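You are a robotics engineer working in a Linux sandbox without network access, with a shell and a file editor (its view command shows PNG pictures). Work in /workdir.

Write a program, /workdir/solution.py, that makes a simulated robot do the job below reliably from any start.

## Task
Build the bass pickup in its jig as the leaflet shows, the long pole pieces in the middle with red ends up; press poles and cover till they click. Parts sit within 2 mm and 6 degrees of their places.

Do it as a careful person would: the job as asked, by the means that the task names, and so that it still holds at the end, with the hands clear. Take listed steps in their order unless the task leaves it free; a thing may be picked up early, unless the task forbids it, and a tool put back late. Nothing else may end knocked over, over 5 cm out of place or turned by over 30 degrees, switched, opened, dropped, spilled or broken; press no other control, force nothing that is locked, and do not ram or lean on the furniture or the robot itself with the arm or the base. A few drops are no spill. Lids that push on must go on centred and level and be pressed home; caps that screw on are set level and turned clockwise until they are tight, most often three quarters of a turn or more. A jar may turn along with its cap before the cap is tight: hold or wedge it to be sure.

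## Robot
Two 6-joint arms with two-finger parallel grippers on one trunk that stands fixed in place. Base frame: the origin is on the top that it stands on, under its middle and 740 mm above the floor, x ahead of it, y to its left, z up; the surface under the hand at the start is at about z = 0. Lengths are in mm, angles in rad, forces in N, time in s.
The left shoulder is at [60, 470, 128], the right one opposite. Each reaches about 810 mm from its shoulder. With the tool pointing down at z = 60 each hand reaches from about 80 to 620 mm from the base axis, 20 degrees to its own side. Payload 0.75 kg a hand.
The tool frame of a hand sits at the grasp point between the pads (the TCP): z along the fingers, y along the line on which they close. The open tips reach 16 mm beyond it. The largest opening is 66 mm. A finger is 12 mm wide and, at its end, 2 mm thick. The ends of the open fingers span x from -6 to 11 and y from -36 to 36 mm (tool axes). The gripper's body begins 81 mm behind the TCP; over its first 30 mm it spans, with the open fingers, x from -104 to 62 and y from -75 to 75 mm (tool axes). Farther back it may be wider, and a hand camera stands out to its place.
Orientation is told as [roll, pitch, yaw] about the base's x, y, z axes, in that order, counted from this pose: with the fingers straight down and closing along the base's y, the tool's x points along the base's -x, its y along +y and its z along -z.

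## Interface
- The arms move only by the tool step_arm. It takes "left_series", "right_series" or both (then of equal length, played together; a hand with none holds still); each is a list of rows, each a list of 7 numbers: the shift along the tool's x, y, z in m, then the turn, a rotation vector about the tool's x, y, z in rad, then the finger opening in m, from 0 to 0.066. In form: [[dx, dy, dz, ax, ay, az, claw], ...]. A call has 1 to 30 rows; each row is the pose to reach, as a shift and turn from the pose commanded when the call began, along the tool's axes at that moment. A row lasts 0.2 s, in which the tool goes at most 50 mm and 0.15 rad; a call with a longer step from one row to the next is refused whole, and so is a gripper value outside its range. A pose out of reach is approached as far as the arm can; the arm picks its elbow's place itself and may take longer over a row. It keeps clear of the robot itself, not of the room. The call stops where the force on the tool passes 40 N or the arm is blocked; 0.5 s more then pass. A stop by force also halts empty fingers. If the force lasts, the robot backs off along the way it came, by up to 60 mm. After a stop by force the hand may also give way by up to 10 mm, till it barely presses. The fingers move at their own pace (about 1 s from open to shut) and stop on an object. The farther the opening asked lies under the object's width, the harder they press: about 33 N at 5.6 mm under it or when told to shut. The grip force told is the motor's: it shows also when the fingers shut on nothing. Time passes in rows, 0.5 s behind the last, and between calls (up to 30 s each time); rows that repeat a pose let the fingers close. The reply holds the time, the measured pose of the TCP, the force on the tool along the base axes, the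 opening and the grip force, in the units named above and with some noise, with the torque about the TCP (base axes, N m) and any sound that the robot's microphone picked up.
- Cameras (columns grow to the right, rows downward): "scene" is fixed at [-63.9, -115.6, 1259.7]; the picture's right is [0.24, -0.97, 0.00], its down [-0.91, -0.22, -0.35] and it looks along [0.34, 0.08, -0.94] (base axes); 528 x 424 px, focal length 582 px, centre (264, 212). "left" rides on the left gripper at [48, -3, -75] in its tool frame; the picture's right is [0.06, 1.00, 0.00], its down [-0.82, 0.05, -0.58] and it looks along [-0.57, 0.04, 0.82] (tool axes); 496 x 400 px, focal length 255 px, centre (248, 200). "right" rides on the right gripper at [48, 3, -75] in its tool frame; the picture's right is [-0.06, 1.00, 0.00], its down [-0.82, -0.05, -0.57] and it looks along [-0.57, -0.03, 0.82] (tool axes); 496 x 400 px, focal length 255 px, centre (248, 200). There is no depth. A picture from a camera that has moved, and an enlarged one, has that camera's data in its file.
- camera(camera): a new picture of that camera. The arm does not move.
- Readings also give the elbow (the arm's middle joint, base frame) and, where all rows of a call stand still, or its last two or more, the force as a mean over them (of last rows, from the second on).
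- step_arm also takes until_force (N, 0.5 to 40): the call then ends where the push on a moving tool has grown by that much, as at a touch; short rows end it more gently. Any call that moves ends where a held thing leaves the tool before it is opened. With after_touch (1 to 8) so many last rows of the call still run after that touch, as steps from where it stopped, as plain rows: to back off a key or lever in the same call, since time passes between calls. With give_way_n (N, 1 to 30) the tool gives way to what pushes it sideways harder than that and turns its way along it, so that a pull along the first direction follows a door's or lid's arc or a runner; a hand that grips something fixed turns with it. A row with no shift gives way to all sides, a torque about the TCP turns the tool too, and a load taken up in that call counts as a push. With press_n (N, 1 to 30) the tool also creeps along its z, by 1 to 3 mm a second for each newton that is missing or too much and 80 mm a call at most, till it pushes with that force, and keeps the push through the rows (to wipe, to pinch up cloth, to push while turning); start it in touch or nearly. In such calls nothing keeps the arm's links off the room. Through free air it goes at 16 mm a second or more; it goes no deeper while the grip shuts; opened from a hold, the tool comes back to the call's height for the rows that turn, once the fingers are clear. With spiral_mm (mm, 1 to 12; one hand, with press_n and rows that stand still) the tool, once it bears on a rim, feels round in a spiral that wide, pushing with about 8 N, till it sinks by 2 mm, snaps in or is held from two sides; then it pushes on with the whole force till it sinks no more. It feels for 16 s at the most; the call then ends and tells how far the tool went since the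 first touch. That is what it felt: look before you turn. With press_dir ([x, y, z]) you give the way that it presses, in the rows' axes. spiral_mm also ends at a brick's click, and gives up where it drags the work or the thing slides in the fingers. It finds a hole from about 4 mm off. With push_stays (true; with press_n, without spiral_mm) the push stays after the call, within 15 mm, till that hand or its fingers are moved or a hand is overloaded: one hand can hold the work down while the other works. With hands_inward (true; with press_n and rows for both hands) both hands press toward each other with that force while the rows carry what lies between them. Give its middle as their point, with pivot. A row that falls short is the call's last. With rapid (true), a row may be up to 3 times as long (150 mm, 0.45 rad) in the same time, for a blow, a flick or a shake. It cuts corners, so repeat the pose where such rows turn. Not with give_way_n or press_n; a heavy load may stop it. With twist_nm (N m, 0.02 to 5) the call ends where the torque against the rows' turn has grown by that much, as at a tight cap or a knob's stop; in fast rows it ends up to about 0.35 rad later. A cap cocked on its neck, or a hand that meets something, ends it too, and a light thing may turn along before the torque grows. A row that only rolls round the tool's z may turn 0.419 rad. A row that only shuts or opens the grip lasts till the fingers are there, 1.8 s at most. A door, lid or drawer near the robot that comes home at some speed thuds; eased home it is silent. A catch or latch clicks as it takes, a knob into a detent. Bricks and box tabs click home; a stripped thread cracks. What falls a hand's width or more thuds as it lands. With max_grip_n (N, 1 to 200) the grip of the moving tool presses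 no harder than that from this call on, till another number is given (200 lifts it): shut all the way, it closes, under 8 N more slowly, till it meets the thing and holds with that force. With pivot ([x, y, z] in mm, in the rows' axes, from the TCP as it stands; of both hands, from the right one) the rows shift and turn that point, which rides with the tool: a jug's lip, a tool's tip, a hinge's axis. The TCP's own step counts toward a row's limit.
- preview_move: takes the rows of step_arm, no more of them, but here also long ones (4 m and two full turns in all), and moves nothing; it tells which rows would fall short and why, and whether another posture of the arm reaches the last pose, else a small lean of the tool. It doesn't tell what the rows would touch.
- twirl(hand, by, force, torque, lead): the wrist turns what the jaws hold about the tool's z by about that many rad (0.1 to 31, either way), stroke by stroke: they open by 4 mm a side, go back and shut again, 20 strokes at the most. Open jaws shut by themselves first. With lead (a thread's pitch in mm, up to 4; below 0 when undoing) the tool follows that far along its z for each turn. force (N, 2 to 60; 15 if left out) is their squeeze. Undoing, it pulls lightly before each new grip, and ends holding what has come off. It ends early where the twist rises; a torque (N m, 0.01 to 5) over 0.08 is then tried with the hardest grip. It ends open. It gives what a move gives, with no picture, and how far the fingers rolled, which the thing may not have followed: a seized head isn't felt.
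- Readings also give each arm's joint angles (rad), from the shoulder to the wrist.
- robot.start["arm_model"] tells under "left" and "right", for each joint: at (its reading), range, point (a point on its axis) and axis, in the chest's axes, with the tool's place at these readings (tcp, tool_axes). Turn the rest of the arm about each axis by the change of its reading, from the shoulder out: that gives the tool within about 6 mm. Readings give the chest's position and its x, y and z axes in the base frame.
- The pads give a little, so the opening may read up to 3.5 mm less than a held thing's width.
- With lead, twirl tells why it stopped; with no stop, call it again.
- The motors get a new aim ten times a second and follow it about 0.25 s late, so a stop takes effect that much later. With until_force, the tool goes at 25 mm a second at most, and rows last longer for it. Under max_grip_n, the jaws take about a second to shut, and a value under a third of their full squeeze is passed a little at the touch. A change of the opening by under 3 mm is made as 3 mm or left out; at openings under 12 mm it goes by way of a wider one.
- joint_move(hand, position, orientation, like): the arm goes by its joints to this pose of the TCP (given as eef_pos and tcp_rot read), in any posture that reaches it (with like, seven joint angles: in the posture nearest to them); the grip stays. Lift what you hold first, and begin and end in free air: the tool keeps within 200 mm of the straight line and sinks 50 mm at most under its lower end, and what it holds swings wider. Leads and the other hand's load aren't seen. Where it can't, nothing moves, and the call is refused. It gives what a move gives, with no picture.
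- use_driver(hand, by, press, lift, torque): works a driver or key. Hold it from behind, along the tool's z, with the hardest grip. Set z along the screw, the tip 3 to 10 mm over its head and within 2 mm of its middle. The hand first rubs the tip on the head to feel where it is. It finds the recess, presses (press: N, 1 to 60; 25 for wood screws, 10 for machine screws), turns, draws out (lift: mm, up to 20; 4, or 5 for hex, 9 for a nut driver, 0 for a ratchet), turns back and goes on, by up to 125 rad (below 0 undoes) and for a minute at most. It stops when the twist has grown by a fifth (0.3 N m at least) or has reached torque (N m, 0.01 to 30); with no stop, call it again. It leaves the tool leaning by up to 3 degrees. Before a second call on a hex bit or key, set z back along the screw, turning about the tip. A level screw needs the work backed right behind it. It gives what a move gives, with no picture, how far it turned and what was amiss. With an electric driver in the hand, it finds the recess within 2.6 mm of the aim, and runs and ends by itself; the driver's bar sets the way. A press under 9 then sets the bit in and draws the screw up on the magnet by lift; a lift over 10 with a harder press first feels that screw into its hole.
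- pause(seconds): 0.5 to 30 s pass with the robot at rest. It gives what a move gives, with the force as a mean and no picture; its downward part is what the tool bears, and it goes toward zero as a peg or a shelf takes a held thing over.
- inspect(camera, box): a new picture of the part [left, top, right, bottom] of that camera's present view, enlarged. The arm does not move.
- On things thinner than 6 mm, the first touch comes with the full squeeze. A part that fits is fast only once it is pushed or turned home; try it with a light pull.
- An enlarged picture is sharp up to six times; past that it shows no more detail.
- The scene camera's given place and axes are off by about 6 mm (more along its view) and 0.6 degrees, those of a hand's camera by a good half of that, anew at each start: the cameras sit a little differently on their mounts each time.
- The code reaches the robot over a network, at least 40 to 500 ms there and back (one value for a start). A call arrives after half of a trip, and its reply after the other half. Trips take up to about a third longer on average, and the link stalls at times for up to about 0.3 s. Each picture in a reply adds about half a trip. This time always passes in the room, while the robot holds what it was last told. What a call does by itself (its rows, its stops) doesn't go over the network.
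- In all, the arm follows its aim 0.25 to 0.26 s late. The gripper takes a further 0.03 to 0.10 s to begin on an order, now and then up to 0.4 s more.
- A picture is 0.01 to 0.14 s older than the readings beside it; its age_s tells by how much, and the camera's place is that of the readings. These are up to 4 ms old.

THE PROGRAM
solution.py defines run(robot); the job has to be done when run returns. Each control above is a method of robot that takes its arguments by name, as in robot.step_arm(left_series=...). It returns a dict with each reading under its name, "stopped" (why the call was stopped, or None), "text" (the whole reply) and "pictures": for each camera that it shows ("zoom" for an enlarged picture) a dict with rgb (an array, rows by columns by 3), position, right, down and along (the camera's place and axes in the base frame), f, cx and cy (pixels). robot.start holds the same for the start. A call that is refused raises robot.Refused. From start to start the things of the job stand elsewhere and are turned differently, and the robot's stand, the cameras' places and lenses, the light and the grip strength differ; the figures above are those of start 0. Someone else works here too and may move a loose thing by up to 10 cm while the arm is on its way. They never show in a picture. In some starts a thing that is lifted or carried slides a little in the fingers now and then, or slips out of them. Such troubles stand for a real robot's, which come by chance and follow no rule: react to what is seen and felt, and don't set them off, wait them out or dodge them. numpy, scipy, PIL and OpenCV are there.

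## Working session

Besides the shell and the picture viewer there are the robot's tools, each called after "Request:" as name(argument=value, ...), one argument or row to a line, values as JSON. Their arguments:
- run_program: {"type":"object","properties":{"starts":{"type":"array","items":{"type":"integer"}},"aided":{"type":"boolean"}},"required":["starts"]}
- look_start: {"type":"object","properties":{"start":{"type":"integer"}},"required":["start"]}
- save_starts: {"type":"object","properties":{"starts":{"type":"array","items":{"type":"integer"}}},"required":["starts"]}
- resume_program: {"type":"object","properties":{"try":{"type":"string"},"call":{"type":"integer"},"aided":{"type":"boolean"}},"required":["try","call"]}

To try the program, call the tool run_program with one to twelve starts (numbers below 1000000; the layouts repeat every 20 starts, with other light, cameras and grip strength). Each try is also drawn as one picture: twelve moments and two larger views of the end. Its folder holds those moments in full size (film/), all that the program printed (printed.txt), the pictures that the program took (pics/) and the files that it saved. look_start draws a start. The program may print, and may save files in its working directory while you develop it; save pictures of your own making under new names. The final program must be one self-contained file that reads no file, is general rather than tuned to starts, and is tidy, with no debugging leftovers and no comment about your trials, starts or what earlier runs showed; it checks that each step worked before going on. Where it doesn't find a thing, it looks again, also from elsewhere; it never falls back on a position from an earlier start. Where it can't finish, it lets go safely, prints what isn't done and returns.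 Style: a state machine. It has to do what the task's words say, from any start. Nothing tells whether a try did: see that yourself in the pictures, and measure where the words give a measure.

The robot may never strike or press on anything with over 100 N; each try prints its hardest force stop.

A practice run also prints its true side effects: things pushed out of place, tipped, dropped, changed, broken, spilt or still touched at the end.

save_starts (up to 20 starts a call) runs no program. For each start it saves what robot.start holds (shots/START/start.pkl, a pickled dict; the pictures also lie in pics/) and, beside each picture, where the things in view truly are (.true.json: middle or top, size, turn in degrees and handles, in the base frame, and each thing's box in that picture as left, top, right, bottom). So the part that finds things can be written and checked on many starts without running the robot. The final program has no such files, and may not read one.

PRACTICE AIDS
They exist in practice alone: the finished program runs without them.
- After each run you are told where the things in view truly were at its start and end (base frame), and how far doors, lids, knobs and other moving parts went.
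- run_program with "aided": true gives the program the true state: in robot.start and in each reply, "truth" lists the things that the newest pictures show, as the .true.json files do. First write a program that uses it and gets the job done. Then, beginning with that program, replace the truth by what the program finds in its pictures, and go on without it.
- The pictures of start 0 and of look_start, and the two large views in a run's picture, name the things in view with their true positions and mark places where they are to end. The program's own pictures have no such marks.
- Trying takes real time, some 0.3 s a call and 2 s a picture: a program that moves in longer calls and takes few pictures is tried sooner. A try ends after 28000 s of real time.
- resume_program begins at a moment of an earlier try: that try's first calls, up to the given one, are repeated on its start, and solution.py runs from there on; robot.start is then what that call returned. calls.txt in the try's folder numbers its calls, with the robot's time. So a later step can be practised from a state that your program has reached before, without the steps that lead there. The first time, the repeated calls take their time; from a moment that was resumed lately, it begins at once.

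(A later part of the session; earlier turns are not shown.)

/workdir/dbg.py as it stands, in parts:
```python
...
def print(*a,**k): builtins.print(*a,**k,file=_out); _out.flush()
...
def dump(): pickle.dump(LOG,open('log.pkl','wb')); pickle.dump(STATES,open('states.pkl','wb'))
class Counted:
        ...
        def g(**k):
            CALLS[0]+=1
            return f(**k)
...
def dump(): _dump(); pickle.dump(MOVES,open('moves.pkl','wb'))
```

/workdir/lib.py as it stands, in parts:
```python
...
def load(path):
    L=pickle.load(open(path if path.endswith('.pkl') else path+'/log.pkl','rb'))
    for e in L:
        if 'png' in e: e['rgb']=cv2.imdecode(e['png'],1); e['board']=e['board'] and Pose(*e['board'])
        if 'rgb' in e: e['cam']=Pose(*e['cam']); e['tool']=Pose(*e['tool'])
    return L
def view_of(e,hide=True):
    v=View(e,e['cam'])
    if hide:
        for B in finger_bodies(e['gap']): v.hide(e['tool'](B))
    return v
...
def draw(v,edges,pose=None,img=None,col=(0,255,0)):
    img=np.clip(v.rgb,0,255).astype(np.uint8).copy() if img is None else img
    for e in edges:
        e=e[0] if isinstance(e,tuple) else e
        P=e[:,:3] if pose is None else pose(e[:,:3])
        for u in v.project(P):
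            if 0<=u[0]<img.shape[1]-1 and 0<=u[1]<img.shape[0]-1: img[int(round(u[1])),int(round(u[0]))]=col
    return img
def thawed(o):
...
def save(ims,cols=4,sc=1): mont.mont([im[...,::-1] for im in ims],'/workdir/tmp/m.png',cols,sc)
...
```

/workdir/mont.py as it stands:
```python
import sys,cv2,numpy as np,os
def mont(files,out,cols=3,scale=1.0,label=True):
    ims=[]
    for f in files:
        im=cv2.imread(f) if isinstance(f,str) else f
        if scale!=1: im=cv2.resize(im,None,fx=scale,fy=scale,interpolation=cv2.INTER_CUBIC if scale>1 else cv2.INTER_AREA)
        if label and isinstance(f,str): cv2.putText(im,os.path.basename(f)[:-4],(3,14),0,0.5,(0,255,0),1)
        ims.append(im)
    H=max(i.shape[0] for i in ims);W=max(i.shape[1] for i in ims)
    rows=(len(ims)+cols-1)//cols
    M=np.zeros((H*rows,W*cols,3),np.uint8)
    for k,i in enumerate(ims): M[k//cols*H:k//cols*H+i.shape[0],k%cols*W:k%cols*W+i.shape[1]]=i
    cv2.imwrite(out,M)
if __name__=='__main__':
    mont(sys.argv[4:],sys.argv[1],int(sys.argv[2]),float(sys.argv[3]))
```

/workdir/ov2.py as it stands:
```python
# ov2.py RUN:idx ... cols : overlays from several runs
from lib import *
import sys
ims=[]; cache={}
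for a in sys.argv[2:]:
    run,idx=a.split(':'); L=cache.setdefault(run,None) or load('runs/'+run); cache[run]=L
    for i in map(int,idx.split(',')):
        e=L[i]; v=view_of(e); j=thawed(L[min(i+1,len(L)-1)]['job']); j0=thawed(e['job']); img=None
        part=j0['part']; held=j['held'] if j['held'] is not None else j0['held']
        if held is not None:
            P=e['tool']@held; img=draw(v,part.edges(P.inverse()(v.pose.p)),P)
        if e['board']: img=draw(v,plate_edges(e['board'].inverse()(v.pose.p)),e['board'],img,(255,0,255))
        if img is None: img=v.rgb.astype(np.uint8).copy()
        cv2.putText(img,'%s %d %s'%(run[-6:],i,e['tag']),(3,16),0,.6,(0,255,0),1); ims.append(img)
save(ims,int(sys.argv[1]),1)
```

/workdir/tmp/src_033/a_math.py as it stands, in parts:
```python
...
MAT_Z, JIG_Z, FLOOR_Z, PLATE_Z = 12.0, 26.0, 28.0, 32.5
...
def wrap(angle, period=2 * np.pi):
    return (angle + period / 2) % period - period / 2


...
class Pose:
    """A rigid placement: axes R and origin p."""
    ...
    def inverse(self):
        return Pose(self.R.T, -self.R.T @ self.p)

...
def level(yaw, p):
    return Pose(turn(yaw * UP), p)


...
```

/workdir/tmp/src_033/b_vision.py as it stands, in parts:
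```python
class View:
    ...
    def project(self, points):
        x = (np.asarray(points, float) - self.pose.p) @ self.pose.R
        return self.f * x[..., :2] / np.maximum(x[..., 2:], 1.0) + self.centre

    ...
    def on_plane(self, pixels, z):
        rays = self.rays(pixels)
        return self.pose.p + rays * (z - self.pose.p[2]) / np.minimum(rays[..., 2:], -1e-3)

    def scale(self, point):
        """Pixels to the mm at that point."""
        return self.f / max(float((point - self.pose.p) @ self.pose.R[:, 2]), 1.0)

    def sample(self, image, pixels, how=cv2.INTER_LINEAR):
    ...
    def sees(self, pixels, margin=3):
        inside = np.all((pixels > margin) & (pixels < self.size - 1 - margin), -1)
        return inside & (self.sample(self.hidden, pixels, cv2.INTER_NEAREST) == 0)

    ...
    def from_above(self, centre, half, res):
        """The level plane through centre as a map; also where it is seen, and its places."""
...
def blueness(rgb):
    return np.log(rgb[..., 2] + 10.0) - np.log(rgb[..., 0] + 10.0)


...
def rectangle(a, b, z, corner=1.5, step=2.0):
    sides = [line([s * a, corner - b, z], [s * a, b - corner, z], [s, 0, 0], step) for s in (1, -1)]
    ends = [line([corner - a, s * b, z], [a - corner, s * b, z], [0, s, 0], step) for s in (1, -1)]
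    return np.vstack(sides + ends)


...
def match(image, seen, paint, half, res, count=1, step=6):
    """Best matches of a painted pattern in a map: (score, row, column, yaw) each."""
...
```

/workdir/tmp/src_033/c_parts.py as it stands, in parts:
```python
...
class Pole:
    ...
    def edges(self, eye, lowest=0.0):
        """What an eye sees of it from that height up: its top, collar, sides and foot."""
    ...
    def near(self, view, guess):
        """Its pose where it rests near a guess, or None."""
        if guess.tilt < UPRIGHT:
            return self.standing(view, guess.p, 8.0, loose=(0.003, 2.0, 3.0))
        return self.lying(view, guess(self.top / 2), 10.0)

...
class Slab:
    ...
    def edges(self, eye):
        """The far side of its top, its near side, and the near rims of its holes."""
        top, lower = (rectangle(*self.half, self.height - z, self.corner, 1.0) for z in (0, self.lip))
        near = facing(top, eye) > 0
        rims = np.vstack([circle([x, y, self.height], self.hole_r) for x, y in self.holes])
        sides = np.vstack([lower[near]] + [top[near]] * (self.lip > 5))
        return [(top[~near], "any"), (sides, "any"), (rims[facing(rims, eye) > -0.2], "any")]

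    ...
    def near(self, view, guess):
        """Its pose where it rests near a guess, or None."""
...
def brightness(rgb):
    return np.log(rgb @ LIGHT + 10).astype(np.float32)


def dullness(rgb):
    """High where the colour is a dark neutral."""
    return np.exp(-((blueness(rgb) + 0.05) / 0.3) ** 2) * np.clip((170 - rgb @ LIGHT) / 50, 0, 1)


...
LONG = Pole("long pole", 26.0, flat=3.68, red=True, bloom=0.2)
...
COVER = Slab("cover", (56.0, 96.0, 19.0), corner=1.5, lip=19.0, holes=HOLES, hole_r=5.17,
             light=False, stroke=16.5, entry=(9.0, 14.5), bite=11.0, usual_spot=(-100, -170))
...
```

View /workdir/tmp/m.png

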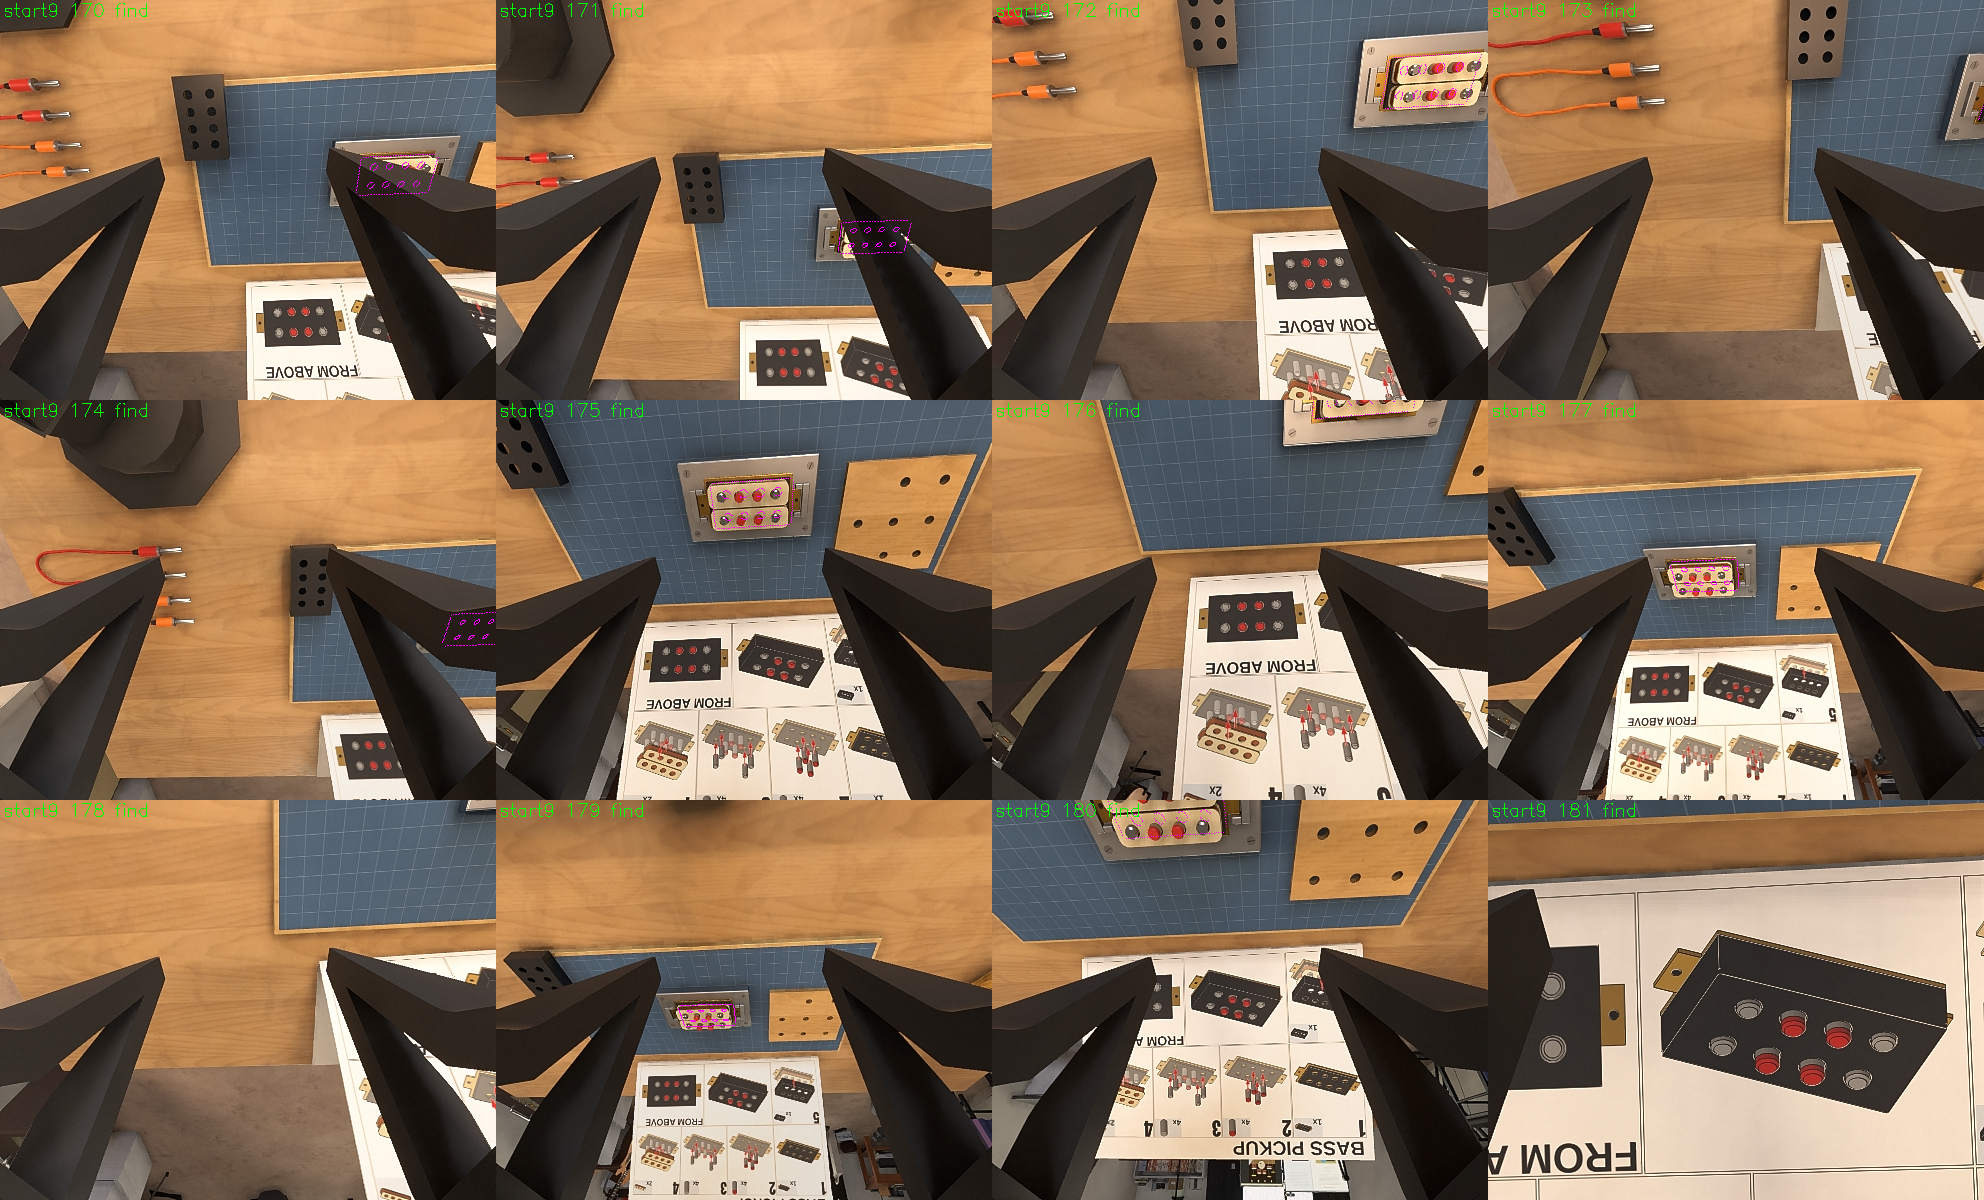

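```bash
cd /workdir && cat > t25.py <<'E'
from lib import *
import sys
L=load('runs/033_start9'); ims=[]
for i in (170,171,172,174):
    e=L[i]; v=view_of(e); b=e['board']
    around=b([-100,-170,MAT_Z])
    image,seen,places=v.from_above([*around[:2],MAT_Z+19],(260,260),0.6)
    shade=dullness(image)
    f=match(shade,seen,COVER.paint,np.add(COVER.half[::-1],5),0.6,3)
    print(i,[(round(s,2),places[r,c][:2].round(),round(y,2)) for s,r,c,y in f])
    p=v.project([266-10,-284,31]); print(v.sample(v.soft,p),blueness(v.sample(v.soft,p)))
    ims+= [image.astype(np.uint8),np.dstack([np.uint8(shade*255)]*3)]
save(ims,4,1.5)
E
python3 t25.py
```

```text
170 [(0.43, array([ 302., -296.]), np.float64(0.1)), (0.41, array([ 459., -271.]), np.float64(0.1)), (0.4, array([ 466., -140.]), np.float64(1.68))]
[99.69 80.82 65.59] -0.37233067
171 [(0.46, array([ 146., -430.]), np.float64(2.51)), (0.46, array([ 294., -296.]), np.float64(0.1)), (0.44, array([ 174., -486.]), np.float64(1.68))]
[57.02 48.9  42.57] -0.24287963
172 [(0.42, array([ 386., -276.]), np.float64(0.1)), (0.36, array([ 344., -281.]), np.float64(0.1)), (0.36, array([397., -26.]), np.float64(1.78))]
[35.73 34.15 31.22] -0.10392356
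174 [(0.44, array([ 154., -493.]), np.float64(0.0)), (0.44, array([ 341., -295.]), np.float64(0.1)), (0.43, array([ 454., -281.]), np.float64(0.1))]
[45.32 33.01 23.6 ] -0.49877
```

View /workdir/tmp/m.png

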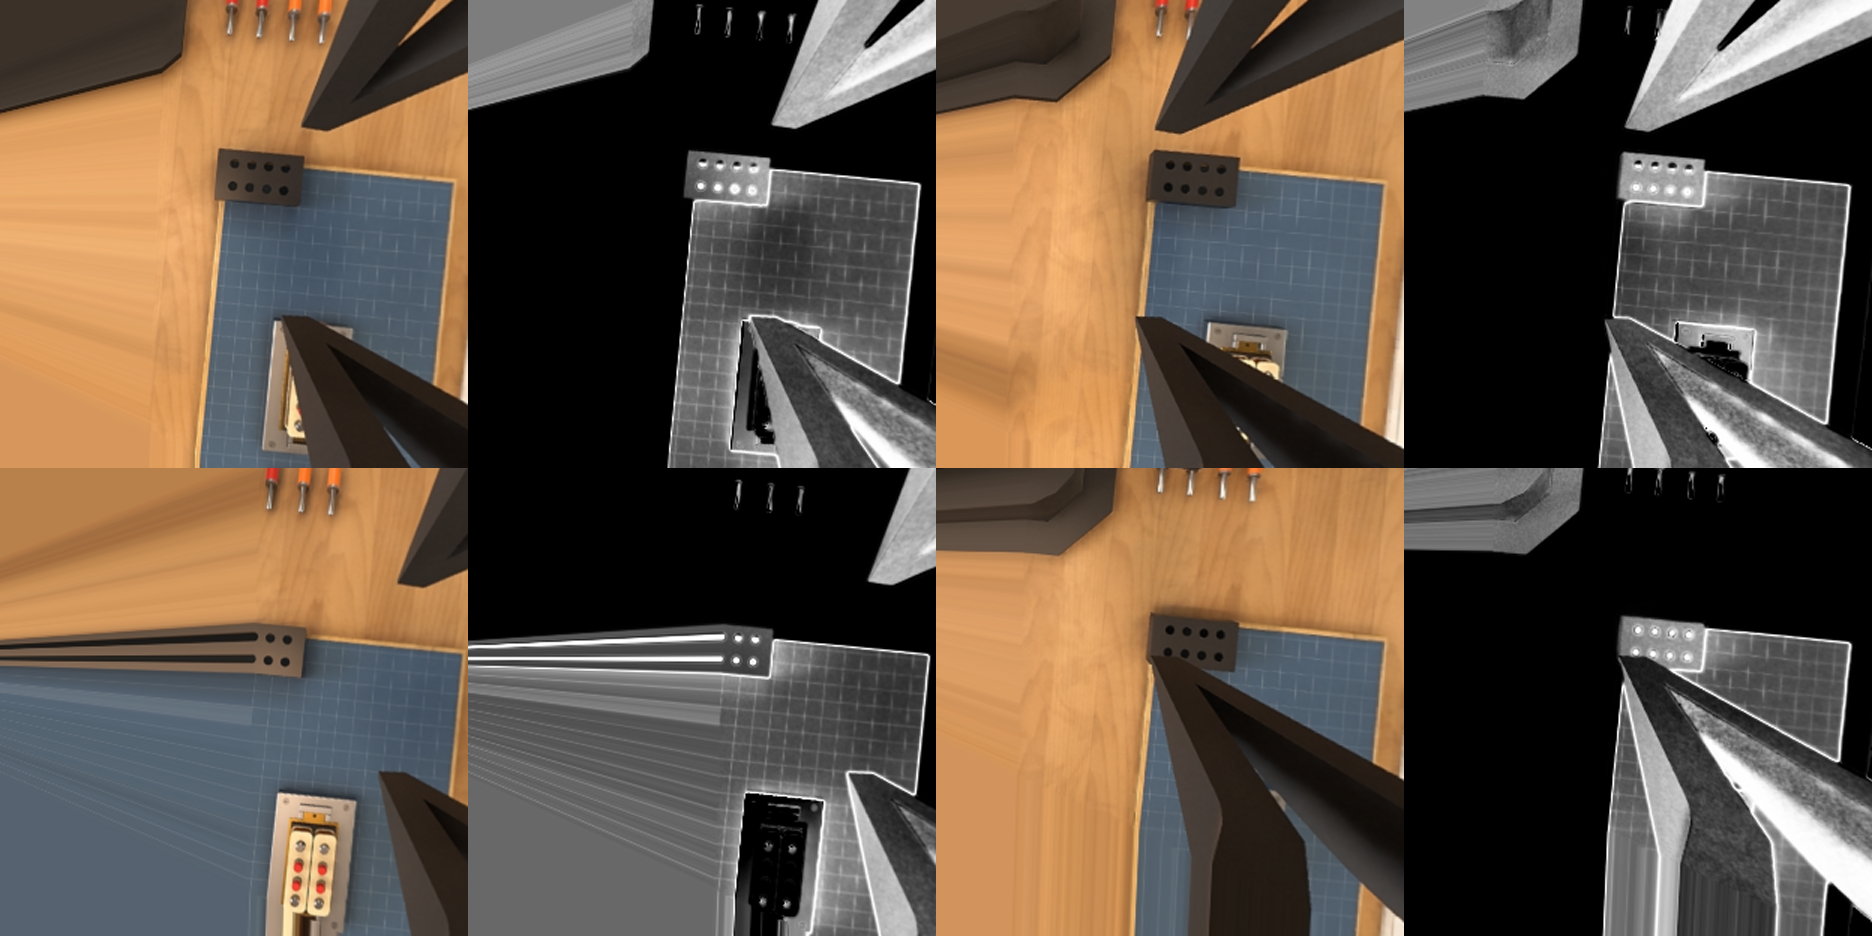

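```bash
cd /workdir && ls runs | sed 's/_start.*//' | sort | uniq -c | tail -12 | tr '\n' ' '; cat > t26.py <<'E'
# dataset of wide 'find' pictures of slabs, with the pose that was found after
from lib import *
import sys,os
D=[]
for d in sorted(glob.glob('runs/0[23][0-9]_start*')):
    if not os.path.exists(d+'/log.pkl'): continue
    try: L=load(d)
    except Exception as x: print(d,x); continue
    for i,e in enumerate(L):
        if e.get('tag')=='find' and e.get('job') and e['f']<300 and e['job']['part'] in('__part__COVER','__part__COIL'):
            truth=None
            for k in L[i+1:]:
                if k['tag']=='take' and k['job']['part']==e['job']['part']: truth=thawed(k['job']['found']); break
            if truth is None and d.endswith('033_start9'): truth=level(np.pi/2,[266,-284,12])
            if truth is not None: D.append(dict(run=d,i=i,part=e['job']['part'],truth=(truth.R,truth.p),e={k:(x if not isinstance(x,Pose) else (x.R,x.p)) for k,x in e.items() if k not in('rgb','job')}))
pickle.dump(D,open('tmp/findset.pkl','wb')); print(len(D),sum('COVER' in d['part'] for d in D))
E
python3 t26.py
```

```text
      3 022       2 023       1 024       1 025       1 026       1 027       2 028      10 029       6 030       6 031       1 032      10 033 95 52
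```

```bash
cd /workdir && cat > t27.py <<'E'
from lib import *
import sys
from multiprocessing import Pool
cv2.setNumThreads(1)
D=pickle.load(open('tmp/findset.pkl','rb'))
def get(d):
    e=dict(d['e']); e['rgb']=cv2.imdecode(e['png'],1); e['cam']=Pose(*e['cam']); e['tool']=Pose(*e['tool']); return e,view_of(e),thawed(d['part']),Pose(*d['truth'])
def one(d):
    e,v,part,T=get(d)
    vis=np.mean(v.sees(v.project(T(rectangle(*part.half,part.height,1,4)[:,:3]))))
    if vis<0.8: return None
    mid=v.on_plane(v.size*[.5,.25],MAT_Z)
    image,seen,places=v.from_above([*mid[:2],MAT_Z+part.height],(260,260),0.6)
    out=[]
    for name,shade,paint,half in (('old',brightness(image) if part.light else dullness(image),part.paint,np.add(part.half[::-1],5)),
        ('holes',brightness(image),part.paint,np.add(part.half[::-1],-3))):
        f=match(shade,seen,paint,half,0.6,4)
        r=[(k,s) for k,(s,r,c,y) in enumerate(f) if np.hypot(*(places[r,c]-T.p)[:2])<14 and abs(wrap(y+np.pi/2-T.yaw,np.pi))<0.15]
        o=max([s for k,(s,*_) in enumerate(f) if not r or k!=r[0][0]])
        out.append('%s %s other %.2f'%(name,'%d %.2f'%r[0] if r else '- ----',o))
    return '%s %d %s vis %.2f  '%(d['run'][5:],d['i'],part.name,vis)+' | '.join(out)
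if __name__=='__main__':
    for r in Pool(8).map(one,[d for d in D if sys.argv[1] in d['part']]):
        if r: print(r)
E
nproc; python3 t27.py COVER;  python3 t27.py COIL
```

```text
2
031_start2 165 cover vis 1.00  old 0 0.76 other 0.31 | holes 0 0.78 other 0.54
031_start3 168 cover vis 1.00  old 0 0.87 other 0.31 | holes 0 0.83 other 0.49
031_start7 223 cover vis 1.00  old 0 0.51 other 0.29 | holes 0 0.76 other 0.52
033_start0 151 cover vis 1.00  old 0 0.84 other 0.34 | holes 0 0.77 other 0.36
033_start1 159 cover vis 1.00  old 0 0.64 other 0.32 | holes 0 0.78 other 0.60
033_start10 168 cover vis 1.00  old 0 0.80 other 0.32 | holes 0 0.77 other 0.59
033_start14 160 cover vis 1.00  old 0 0.59 other 0.35 | holes - ---- other 0.50
033_start18 162 cover vis 1.00  old 0 0.85 other 0.40 | holes 0 0.66 other 0.37
033_start18 174 cover vis 1.00  old 0 0.79 other 0.48 | holes 0 0.82 other 0.68
033_start5 150 cover vis 0.96  old 0 0.59 other 0.41 | holes 0 0.82 other 0.47
033_start7 159 cover vis 1.00  old 0 0.49 other 0.31 | holes 0 0.76 other 0.51
033_start7 160 cover vis 1.00  old 0 0.73 other 0.46 | holes 0 0.90 other 0.34
033_start8 158 cover vis 1.00  old 0 0.90 other 0.43 | holes 0 0.77 other 0.49
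033_start9 170 cover vis 1.00  old - ---- other 0.44 | holes - ---- other 0.78
033_start9 171 cover vis 1.00  old - ---- other 0.46 | holes - ---- other 0.90
033_start9 186 cover vis 1.00  old - ---- other 0.44 | holes - ---- other 0.75
033_start9 187 cover vis 1.00  old - ---- other 0.48 | holes - ---- other 0.87
031_start0 148 coil vis 1.00  old 0 0.86 other 0.86 | holes 1 0.90 other 0.92
031_start0 158 coil vis 0.88  old 0 0.85 other 0.61 | holes 0 0.91 other 0.78
031_start2 134 coil vis 1.00  old 1 0.82 other 0.83 | holes 0 0.90 other 0.88
031_start2 155 coil vis 1.00  old 0 0.83 other 0.61 | holes 0 0.89 other 0.80
031_start3 146 coil vis 1.00  old 0 0.90 other 0.90 | holes 1 0.94 other 0.95
031_start3 156 coil vis 1.00  old 0 0.91 other 0.65 | holes 0 0.95 other 0.78
031_start5 147 coil vis 1.00  old 0 0.86 other 0.86 | holes 0 0.92 other 0.92
031_start5 150 coil vis 1.00  old 0 0.82 other 0.71 | holes 0 0.88 other 0.72
031_start5 153 coil vis 1.00  old 0 0.83 other 0.71 | holes 0 0.87 other 0.75
031_start5 156 coil vis 1.00  old 0 0.81 other 0.70 | holes 0 0.88 other 0.74
031_start5 159 coil vis 1.00  old 0 0.83 other 0.70 | holes 0 0.88 other 0.75
031_start5 162 coil vis 1.00  old 0 0.82 other 0.70 | holes 0 0.89 other 0.75
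031_start5 165 coil vis 1.00  old 0 0.82 other 0.70 | holes 0 0.90 other 0.75
031_start5 175 coil vis 1.00  old 0 0.83 other 0.63 | holes 0 0.88 other 0.73
031_start7 198 coil vis 1.00  old 0 0.87 other 0.71 | holes 0 0.90 other 0.81
033_start0 128 coil vis 1.00  old 0 0.86 other 0.85 | holes 0 0.92 other 0.90
033_start0 138 coil vis 0.86  old 0 0.84 other 0.60 | holes 0 0.90 other 0.78
033_start1 134 coil vis 1.00  old 0 0.87 other 0.81 | holes 0 0.92 other 0.89
033_start1 144 coil vis 1.00  old 0 0.77 other 0.60 | holes 0 0.88 other 0.78
033_start10 134 coil vis 1.00  old 0 0.81 other 0.63 | holes 0 0.91 other 0.77
033_start10 158 coil vis 1.00  old 0 0.75 other 0.64 | holes 0 0.89 other 0.81
033_start14 125 coil vis 1.00  old 0 0.85 other 0.57 | holes 0 0.92 other 0.77
033_start14 150 coil vis 1.00  old 0 0.84 other 0.60 | holes 0 0.90 other 0.78
033_start18 133 coil vis 1.00  old 0 0.86 other 0.85 | holes 0 0.91 other 0.85
033_start18 136 coil vis 1.00  old 0 0.84 other 0.63 | holes 0 0.89 other 0.76
033_start18 146 coil vis 1.00  old 0 0.88 other 0.63 | holes 0 0.94 other 0.78
033_start5 130 coil vis 1.00  old 1 0.82 other 0.84 | holes 1 0.90 other 0.90
033_start5 140 coil vis 1.00  old 0 0.83 other 0.66 | holes 0 0.86 other 0.74
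033_start7 132 coil vis 1.00  old 0 0.89 other 0.73 | holes 0 0.93 other 0.79
033_start8 132 coil vis 1.00  old 0 0.86 other 0.82 | holes 0 0.92 other 0.88
033_start8 142 coil vis 0.88  old 0 0.84 other 0.65 | holes 0 0.92 other 0.83
033_start8 145 coil vis 1.00  old 0 0.87 other 0.65 | holes 0 0.91 other 0.75
033_start9 142 coil vis 1.00  old 0 0.86 other 0.80 | holes 1 0.91 other 0.91
033_start9 149 coil vis 1.00  old 1 0.66 other 0.66 | holes 1 0.89 other 0.90
033_start9 160 coil vis 1.00  old 0 0.84 other 0.63 | holes 0 0.90 other 0.79
```

```bash
cd /workdir && python3 ov2.py 4 033_start14:160,161 033_start7:159 033_start5:150 033_start17:62,64,66,68,70,72,74,76 && grep -n "" runs/033_start14/dbg.txt | awk '/PART 9/,/PART 10/' | cut -c1-130 | uniq -c -f3 | head -30
```

```text
      1 80:PART 9 coil #135 t776
      1 81: no fix [[0, 0], [0, 0], [1, 314], [326, 331]] #136 t780
      1 82: fix right [-5.76 -1.76 -1.37] #136 t780
      1 83:  slab tally [[22, 101], [0, 75], [3, 53]] #137 t780
      1 84:  slab tally [[2, 88], [0, 88], [16, 54]] #137 t780
      1 85:  slab tally [[2, 88], [0, 88], [17, 53]] #137 t780
      1 86:  slab tally [[72, 101], [0, 75], [0, 54]] #137 t780
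      1 87:  slab tally [[2, 101], [0, 75], [16, 53]] #137 t780
      1 88:  slab tally [[26, 88], [0, 88], [4, 52]] #138 t780
      1 89:  slab tally [[2, 88], [0, 88], [17, 54]] #138 t780
      1 90:  slab tally [[28, 88], [2, 88], [3, 54]] #138 t780
      1 91:  slab tally [[75, 101], [0, 75], [0, 52]] #138 t780
      1 92:  slab tally [[24, 101], [0, 75], [6, 54]] #138 t780
      1 93:  slab tally [[29, 101], [0, 75], [5, 54]] #139 t780
      1 94:  slab tally [[4, 101], [2, 75], [15, 54]] #139 t780
      1 95:  slab tally [[3, 75], [13, 88], [7, 53]] #139 t780
      1 96:  slab tally [[75, 101], [0, 75], [0, 53]] #139 t780
      1 97:  slab tally [[1, 101], [4, 75], [19, 53]] #139 t780
      1 98:  slab tally [[27, 74], [59, 88], [7, 52]] #140 t780
      1 99:  slab tally [[25, 88], [36, 88], [4, 52]] #140 t780
      1 100:  slab tally [[18, 81], [73, 73], [7, 50]] #140 t780
      1 101:  slab tally [[21, 75], [42, 88], [6, 54]] #140 t780
      1 102:  slab tally [[100, 155], [0, 0], [7, 37]] #140 t780
      1 103:  slab tally [[47, 101], [75, 75], [17, 53]] #142 t785
      1 104:  slab tally [[53, 101], [75, 75], [15, 53]] #142 t785
      1 105:  slab tally [[35, 88], [75, 75], [15, 52]] #142 t785
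      1 106:  slab tally [[63, 101], [75, 75], [22, 52]] #142 t785
      1 107:  slab tally [[46, 101], [54, 75], [8, 52]] #142 t785
      1 108:  slab tally [[76, 88], [35, 88], [15, 55]] #143 t785
      1 109:  slab tally [[77, 88], [37, 88], [8, 52]] #143 t785
```

View /workdir/tmp/m.png

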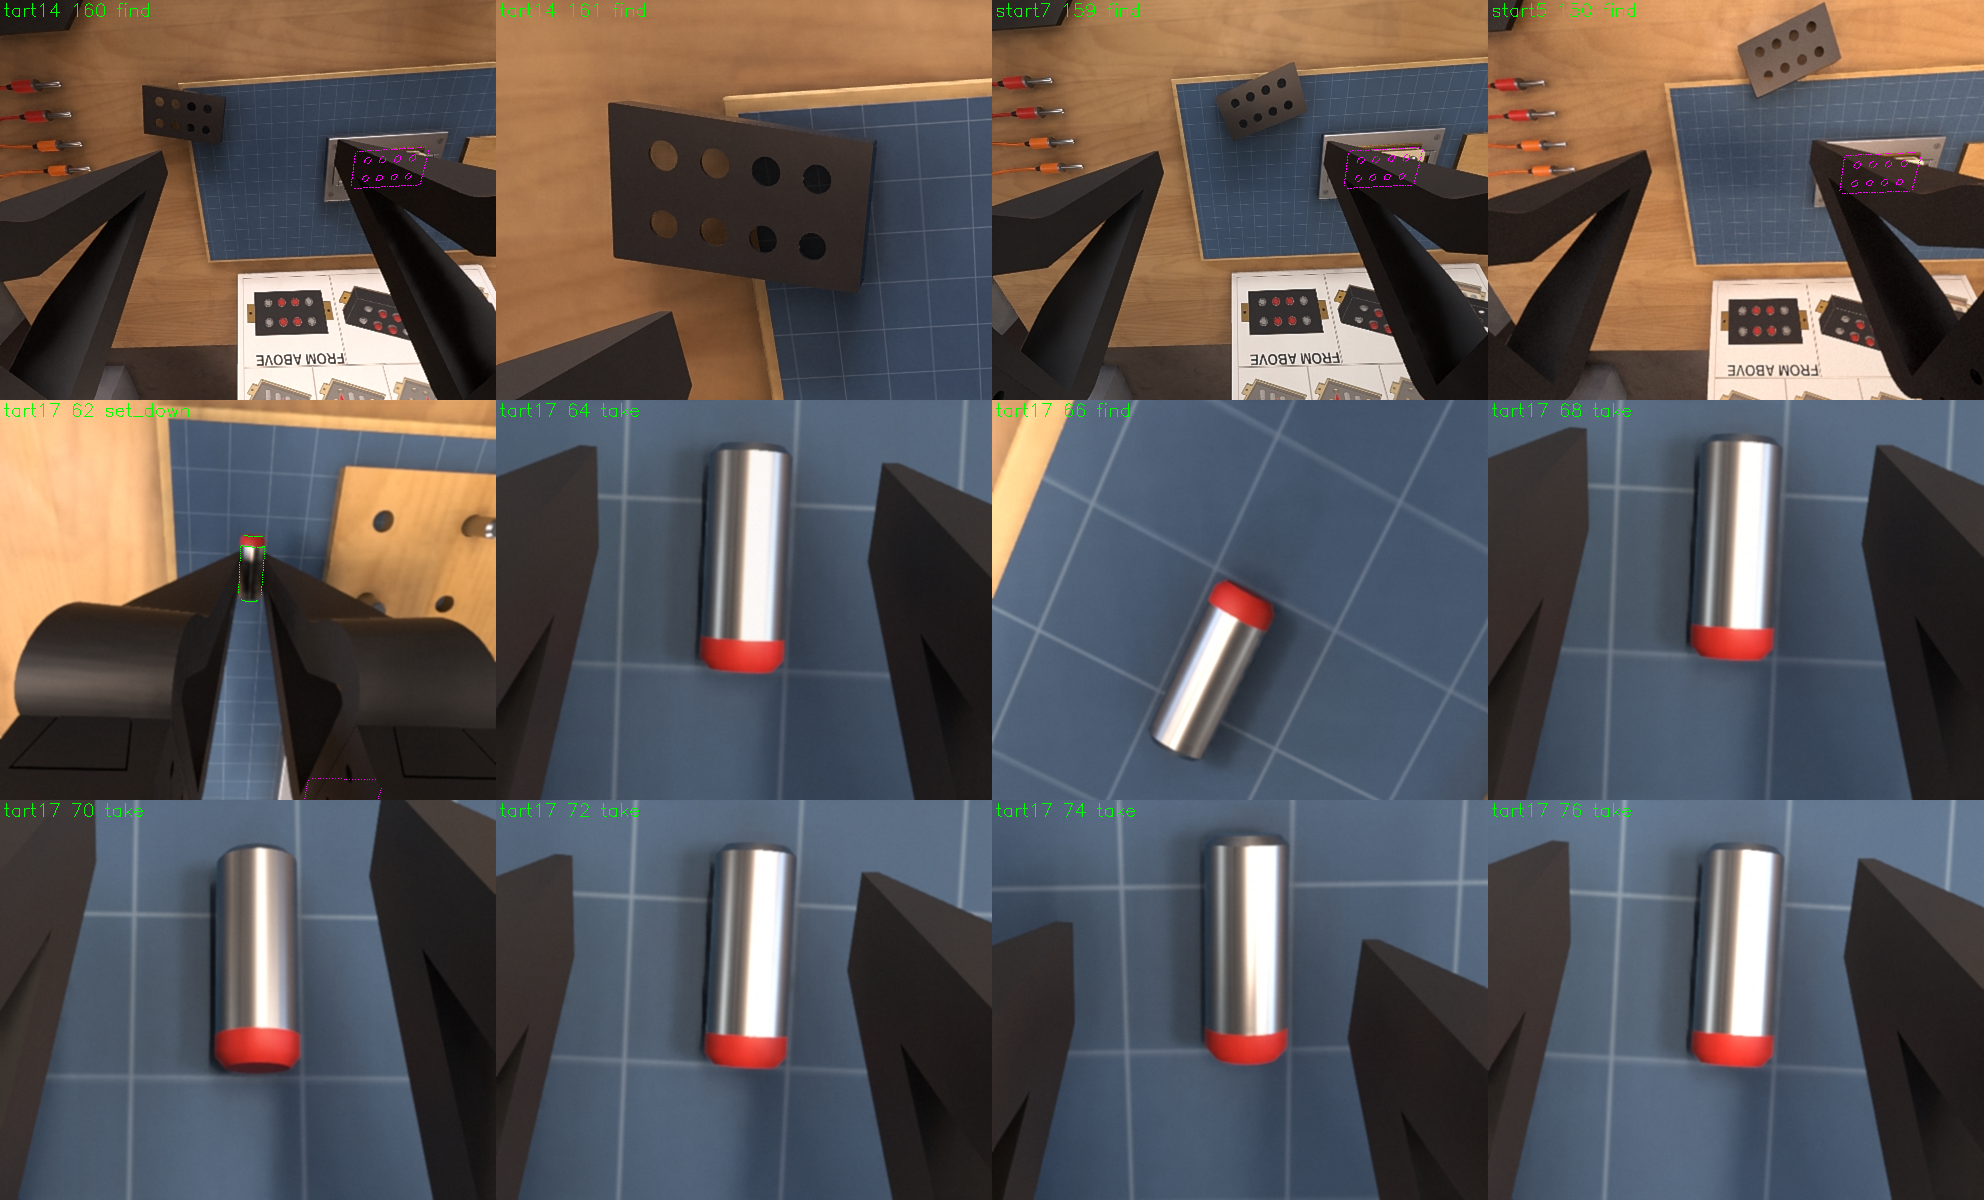

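```bash
cd /workdir && cat > t28.py <<'E'
import lib
from lib import *
lib.SHOW=True
L=load('runs/033_start17'); ims=[]
for i in (57,59,64,68,70,72,74,76):
    e=L[i]; v=view_of(e); j=thawed(e['job']); g=j['found']
    print('--',i,e['tag'],v.scale(g.p))
    p=LONG.near(v,g)
    img=draw(v,LONG.edges(g.inverse()(v.pose.p)),g,col=(255,255,0))
    if p: img=draw(v,LONG.edges(p.inverse()(v.pose.p)),p,img); print(p.R[:,2],p(LONG.top/2))
    ims.append(img)
save(ims,4)
E
python3 t28.py
```

```text
-- 57 take 8.34814592706187
  lying tally [[22, 22], [0, 0], [24, 24], [42, 56], [22, 22]] [False, False, False, True, True] 84 
  lying tally [[19, 22], [0, 0], [21, 24], [46, 56], [16, 22]] [False, False, False, True, True] 82 
  lying tally [[15, 22], [0, 0], [4, 24], [36, 56], [19, 22]] [False, False, False, True, True] 119 
  lying tally [[22, 22], [0, 0], [24, 24], [39, 56], [17, 22]] [False, False, False, True, True] 82 
  lying tally [[12, 22], [0, 0], [2, 24], [26, 56], [19, 22]] [False, False, False, True, True] 120 
[-0.3  -0.95  0.  ] [469.1   85.71  16.74]
-- 59 take 8.66653806111198
  lying tally [[18, 22], [0, 0], [18, 24], [48, 56], [15, 22]] [False, False, False, True, True] 83 
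  lying tally [[19, 22], [0, 0], [18, 24], [48, 56], [15, 22]] [False, False, False, True, True] 83 
  lying tally [[14, 22], [0, 0], [3, 24], [27, 44], [18, 21]] [False, False, False, True, True] 118 
  lying tally [[19, 22], [0, 0], [18, 24], [48, 56], [15, 22]] [False, False, False, True, True] 83 
  lying tally [[11, 22], [0, 0], [3, 24], [28, 56], [16, 22]] [False, False, False, True, True] 118 
[-0.3  -0.95  0.  ] [470.    85.01  16.74]
-- 64 take 8.656720258068047
  lying tally [[18, 22], [0, 0], [10, 24], [28, 56], [18, 22]] [False, False, False, True, True] 107 
  lying tally [[18, 22], [0, 0], [10, 24], [28, 56], [18, 22]] [False, False, False, True, True] 107 
  lying tally [[16, 22], [0, 0], [7, 24], [25, 56], [16, 22]] [False, False, False, True, True] 105 
  lying tally [[16, 22], [0, 0], [10, 24], [39, 56], [18, 22]] [False, False, False, True, True] 106 
  lying tally [[22, 22], [0, 0], [9, 24], [33, 56], [18, 22]] [False, False, False, True, True] 104 
-- 68 take 8.603418477014271
  lying tally [[18, 22], [0, 0], [9, 24], [28, 56], [16, 22]] [False, False, False, True, True] 108 
  lying tally [[14, 22], [0, 0], [15, 24], [28, 56], [19, 22]] [False, False, False, True, True] 75 
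  lying tally [[18, 22], [0, 0], [9, 24], [28, 56], [16, 22]] [False, False, False, True, True] 108 
  lying tally [[20, 22], [0, 0], [10, 24], [40, 56], [17, 22]] [False, False, False, True, True] 108 
  lying tally [[15, 22], [0, 0], [2, 24], [19, 56], [17, 38]] [False, False, False, True, True] 127 
[ 0.04  0.95 -0.31] [275.88 145.29  16.74]
-- 70 take 8.671082163024035
  lying tally [[21, 22], [0, 0], [23, 24], [41, 56], [22, 22]] [False, False, False, True, True] 86 
  lying tally [[18, 22], [0, 0], [0, 24], [41, 56], [18, 22]] [False, False, False, True, True] 118 
  lying tally [[20, 22], [0, 0], [23, 24], [41, 56], [20, 22]] [False, False, False, True, True] 85 
  lying tally [[15, 22], [0, 0], [0, 24], [46, 56], [25, 38]] [False, False, False, True, True] 144 
  lying tally [[21, 22], [0, 0], [1, 24], [21, 56], [12, 22]] [False, False, False, True, True] 121 
[0.01 1.   0.  ] [276.07 145.87  16.74]
-- 72 take 8.562624128431837
  lying tally [[18, 22], [0, 0], [9, 24], [28, 56], [16, 22]] [False, False, False, True, True] 109 
  lying tally [[19, 22], [0, 0], [9, 24], [41, 56], [16, 22]] [False, False, False, True, True] 109 
  lying tally [[16, 22], [0, 0], [17, 24], [28, 56], [18, 22]] [False, False, False, True, True] 76 
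  lying tally [[16, 22], [0, 0], [12, 24], [44, 56], [17, 22]] [False, False, False, True, True] 75 
  lying tally [[17, 22], [0, 0], [7, 24], [31, 56], [16, 22]] [False, False, False, True, True] 108 
[0.07 0.97 0.25] [275.66 146.58  16.74]
-- 74 take 8.665755461257953
  lying tally [[17, 22], [0, 0], [7, 24], [28, 56], [19, 22]] [False, False, False, True, True] 102 
  lying tally [[17, 22], [0, 0], [7, 24], [28, 56], [19, 22]] [False, False, False, True, True] 103 
  lying tally [[22, 22], [0, 0], [24, 24], [56, 56], [22, 22]] [False, False, False, True, True] 94 
  lying tally [[8, 22], [0, 0], [8, 24], [37, 56], [8, 38]] [False, False, False, True, True] 150 
  lying tally [[19, 22], [0, 0], [15, 24], [30, 56], [13, 22]] [False, False, False, True, True] 99 
[ 0.  1. -0.] [275.48 145.59  16.74]
-- 76 take 8.504511035043288
  lying tally [[18, 22], [0, 0], [10, 24], [28, 56], [16, 22]] [False, False, False, True, True] 109 
  lying tally [[18, 22], [0, 0], [10, 24], [28, 56], [16, 22]] [False, False, False, True, True] 109 
  lying tally [[22, 22], [0, 0], [7, 24], [32, 56], [16, 22]] [False, False, False, True, True] 107 
  lying tally [[17, 22], [0, 0], [10, 24], [41, 56], [16, 22]] [False, False, False, True, True] 108 
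  lying tally [[21, 22], [0, 0], [8, 24], [33, 56], [18, 22]] [False, False, False, True, True] 107 
```

View /workdir/tmp/m.png

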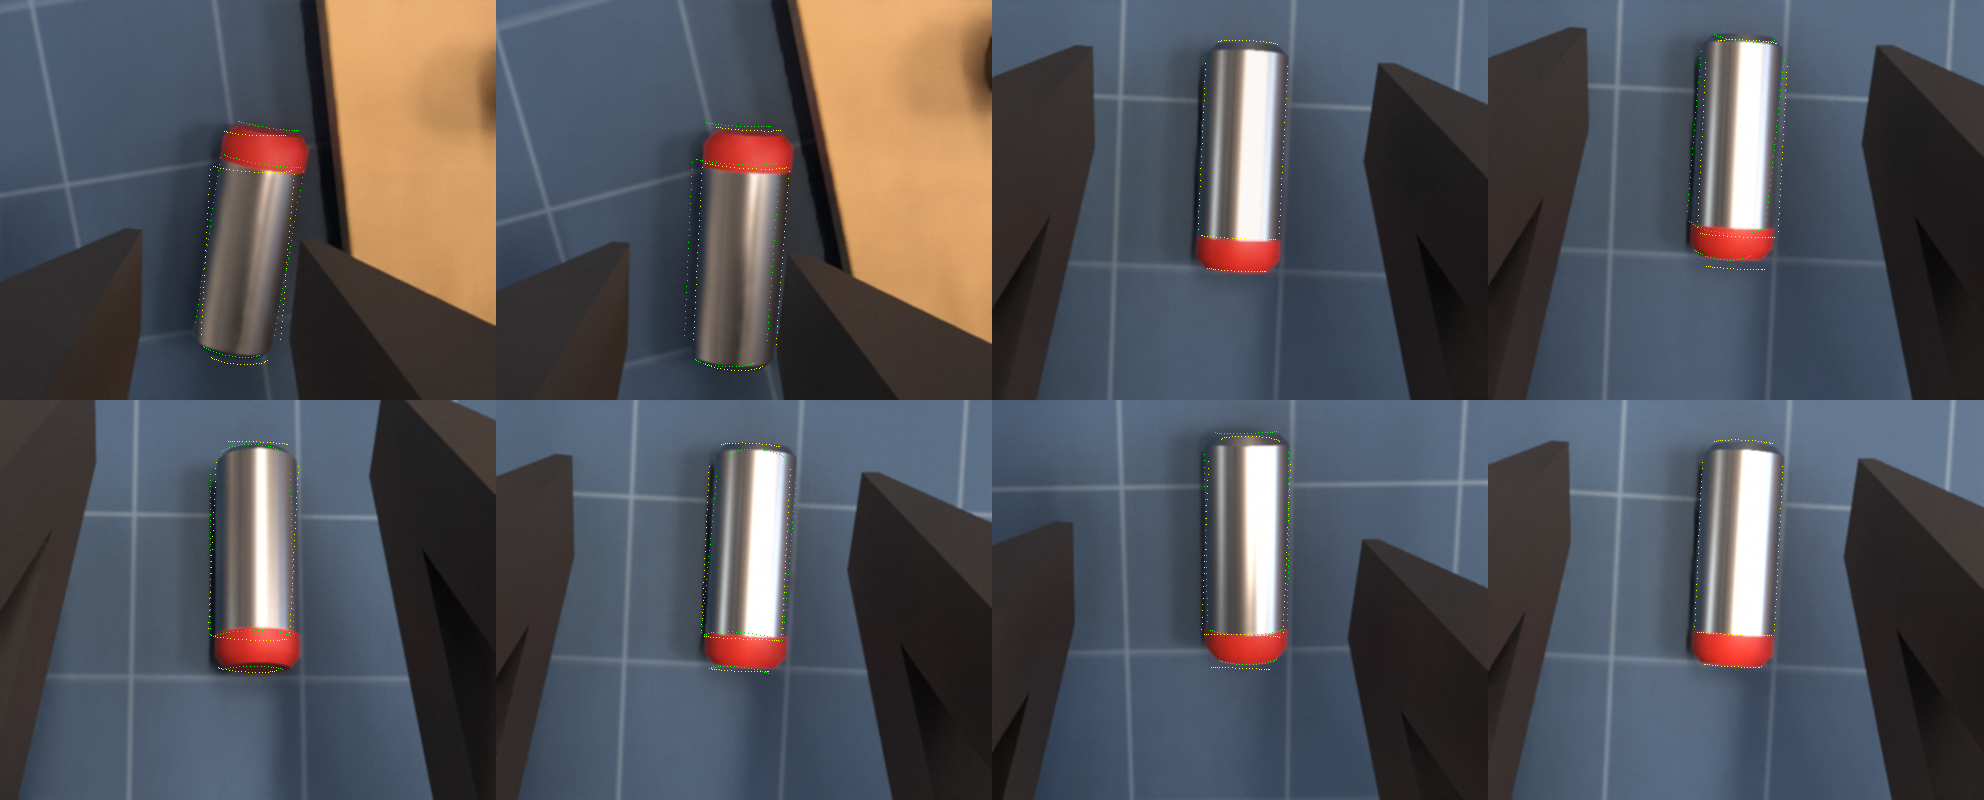

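```bash
cd /workdir && cat t22.py t23.py ed.py
```

```text
# build tmp/drop.pkl: wide / zoom views with true pole centres (in the program's frame)
from lib import *
out=[]
for d in sorted(glob.glob('runs/030_start*')):
    R=pickle.load(open(d+'/log.pkl','rb')); T=pickle.load(open(d+'/truth.pkl','rb'))
    first=min(i for i,e in enumerate(R) if e['tag']=='wide'); poles={}; plate=None
    for n,tr in T:
        for t in tr:
            if n>=first and 'pole' in t['name']: poles[tuple(np.round(t['centre']))]=t
            if 'baseplate' in t['name']: plate=t
    B=Pose(*R[first]['board']); TB=level(np.radians(plate['yaw']+90),[*plate['centre'][:2],0]) if 'yaw' in plate else None
    if TB is None: print(plate); break
    P=[(t['name'][0],B(TB.inverse()(t['centre'])),t['tilt']) for t in poles.values()]
    print(d,' '.join('%s%s/%d'%(n,B.inverse()(c).round(0).astype(int).tolist(),s) for n,c,s in P))
    for i,e in enumerate(R):
        if i>=first and e['tag'] in('wide','mid','zoom'):
            e=dict(e); e['name']='%s:%d'%(d[9:],i); e['poles']=P
            if e['tag']=='wide': e['cam']=R[i+1]['cam']; e['tool']=R[i+1]['tool']
            out.append(e)
pickle.dump(out,open('tmp/drop.pkl','wb')); print(list(poles.values())[0])
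from lib import *
import sys,time,lib
A=load('tmp/drop.pkl'); L=[e for e in A if e['tag']=='wide']; ims=[]; n=hit=0; tot=np.zeros(2)
for k,e in enumerate(L):
    v=view_of(e); img=e['rgb'].copy(); S={c:[v.project(p) for p in P.sightings(v,e['board'],v.on_plane([248,80],12))] for c,P in (('l',LONG),('s',SHORT))}; tot+=[len(S['l']),len(S['s'])]
    for name,c,tilt in e['poles']:
        px=v.project(c)
        if v.sees(px[None],12)[0] and v.scale(c)>0.9 and all(v.sees(px[None]+d)[0] for d in ([8,8],[-8,8],[8,-8],[-8,-8])):
            n+=1; d=min([np.linalg.norm(px-t) for t in S[name]]+[999])/v.scale(c); hit+=d<15
            if d>=15: print(e['name'],name,e['board'].inverse()(c).round(),tilt,round(d))
print(hit,n,tot/len(L))
class H:
    def look(s,p,z): return s.v
h=H(); rng=np.random.default_rng(0); res={}
for e in A:
    if e['tag']!='zoom': continue
    v=h.v=view_of(e); B=e['board']
    name,c,tilt=min(e['poles'],key=lambda p:np.linalg.norm(v.project(p[1])-v.size/2))
    px=v.project(c)
    if not all(v.sees(px[None]+np.multiply(d,v.scale(c)))[0] for d in ([8,8],[-8,8],[8,-8],[-8,-8])): continue
    P=LONG if name=='l' else SHORT
    mark=c+(P.height/2-1)*UP if tilt<20 else c+[*rng.uniform(-7,7,2),0]
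    lib.SHOW=e["name"] in sys.argv; t=time.time(); r=P.close_up(h,B,B(first_ground(B.inverse(),v,v.project(mark),POLE_R))); t=time.time()-t
    err=None if r is None else r(P.top/2)-c
    ok=r is not None and np.linalg.norm(err)<5 and abs(np.degrees(r.tilt)-tilt)<25
    res.setdefault((name,round(tilt/45)*45),[]).append(ok)
    if tilt>20 and r is not None: print('   ',e['name'],tilt,round(np.degrees(r.tilt)),err)
    if not ok and tilt>20:
        print(e['name'],name,B.inverse()(c).round(),tilt,'->',err,r and round(np.degrees(r.tilt)),'%.1fs'%t)
        img=e['rgb'].copy() if r is None else draw(v,P.edges(r.inverse()(v.pose.p)),r)
        cv2.putText(img,e['name']+name,(100,70),0,.6,(0,255,0),1); ims.append(img[50:350,90:400])
print({k:(sum(x),len(x)) for k,x in res.items()}); save(ims[:24],6,1)
def rep(path,a,b,n=1):
    s=open('/workdir/'+path).read()
    assert s.count(a)>=1,('missing',path,a[:60])
    assert n!=1 or s.count(a)==1,('multiple',path,a[:60])
    open('/workdir/'+path,'w').write(s.replace(a,b))
def between(path,a,b,new):
    s=open('/workdir/'+path).read(); i=s.index(a); j=s.index(b,i+1) if b else len(s)
    open('/workdir/'+path,'w').write(s[:i]+new+s[j:])
```

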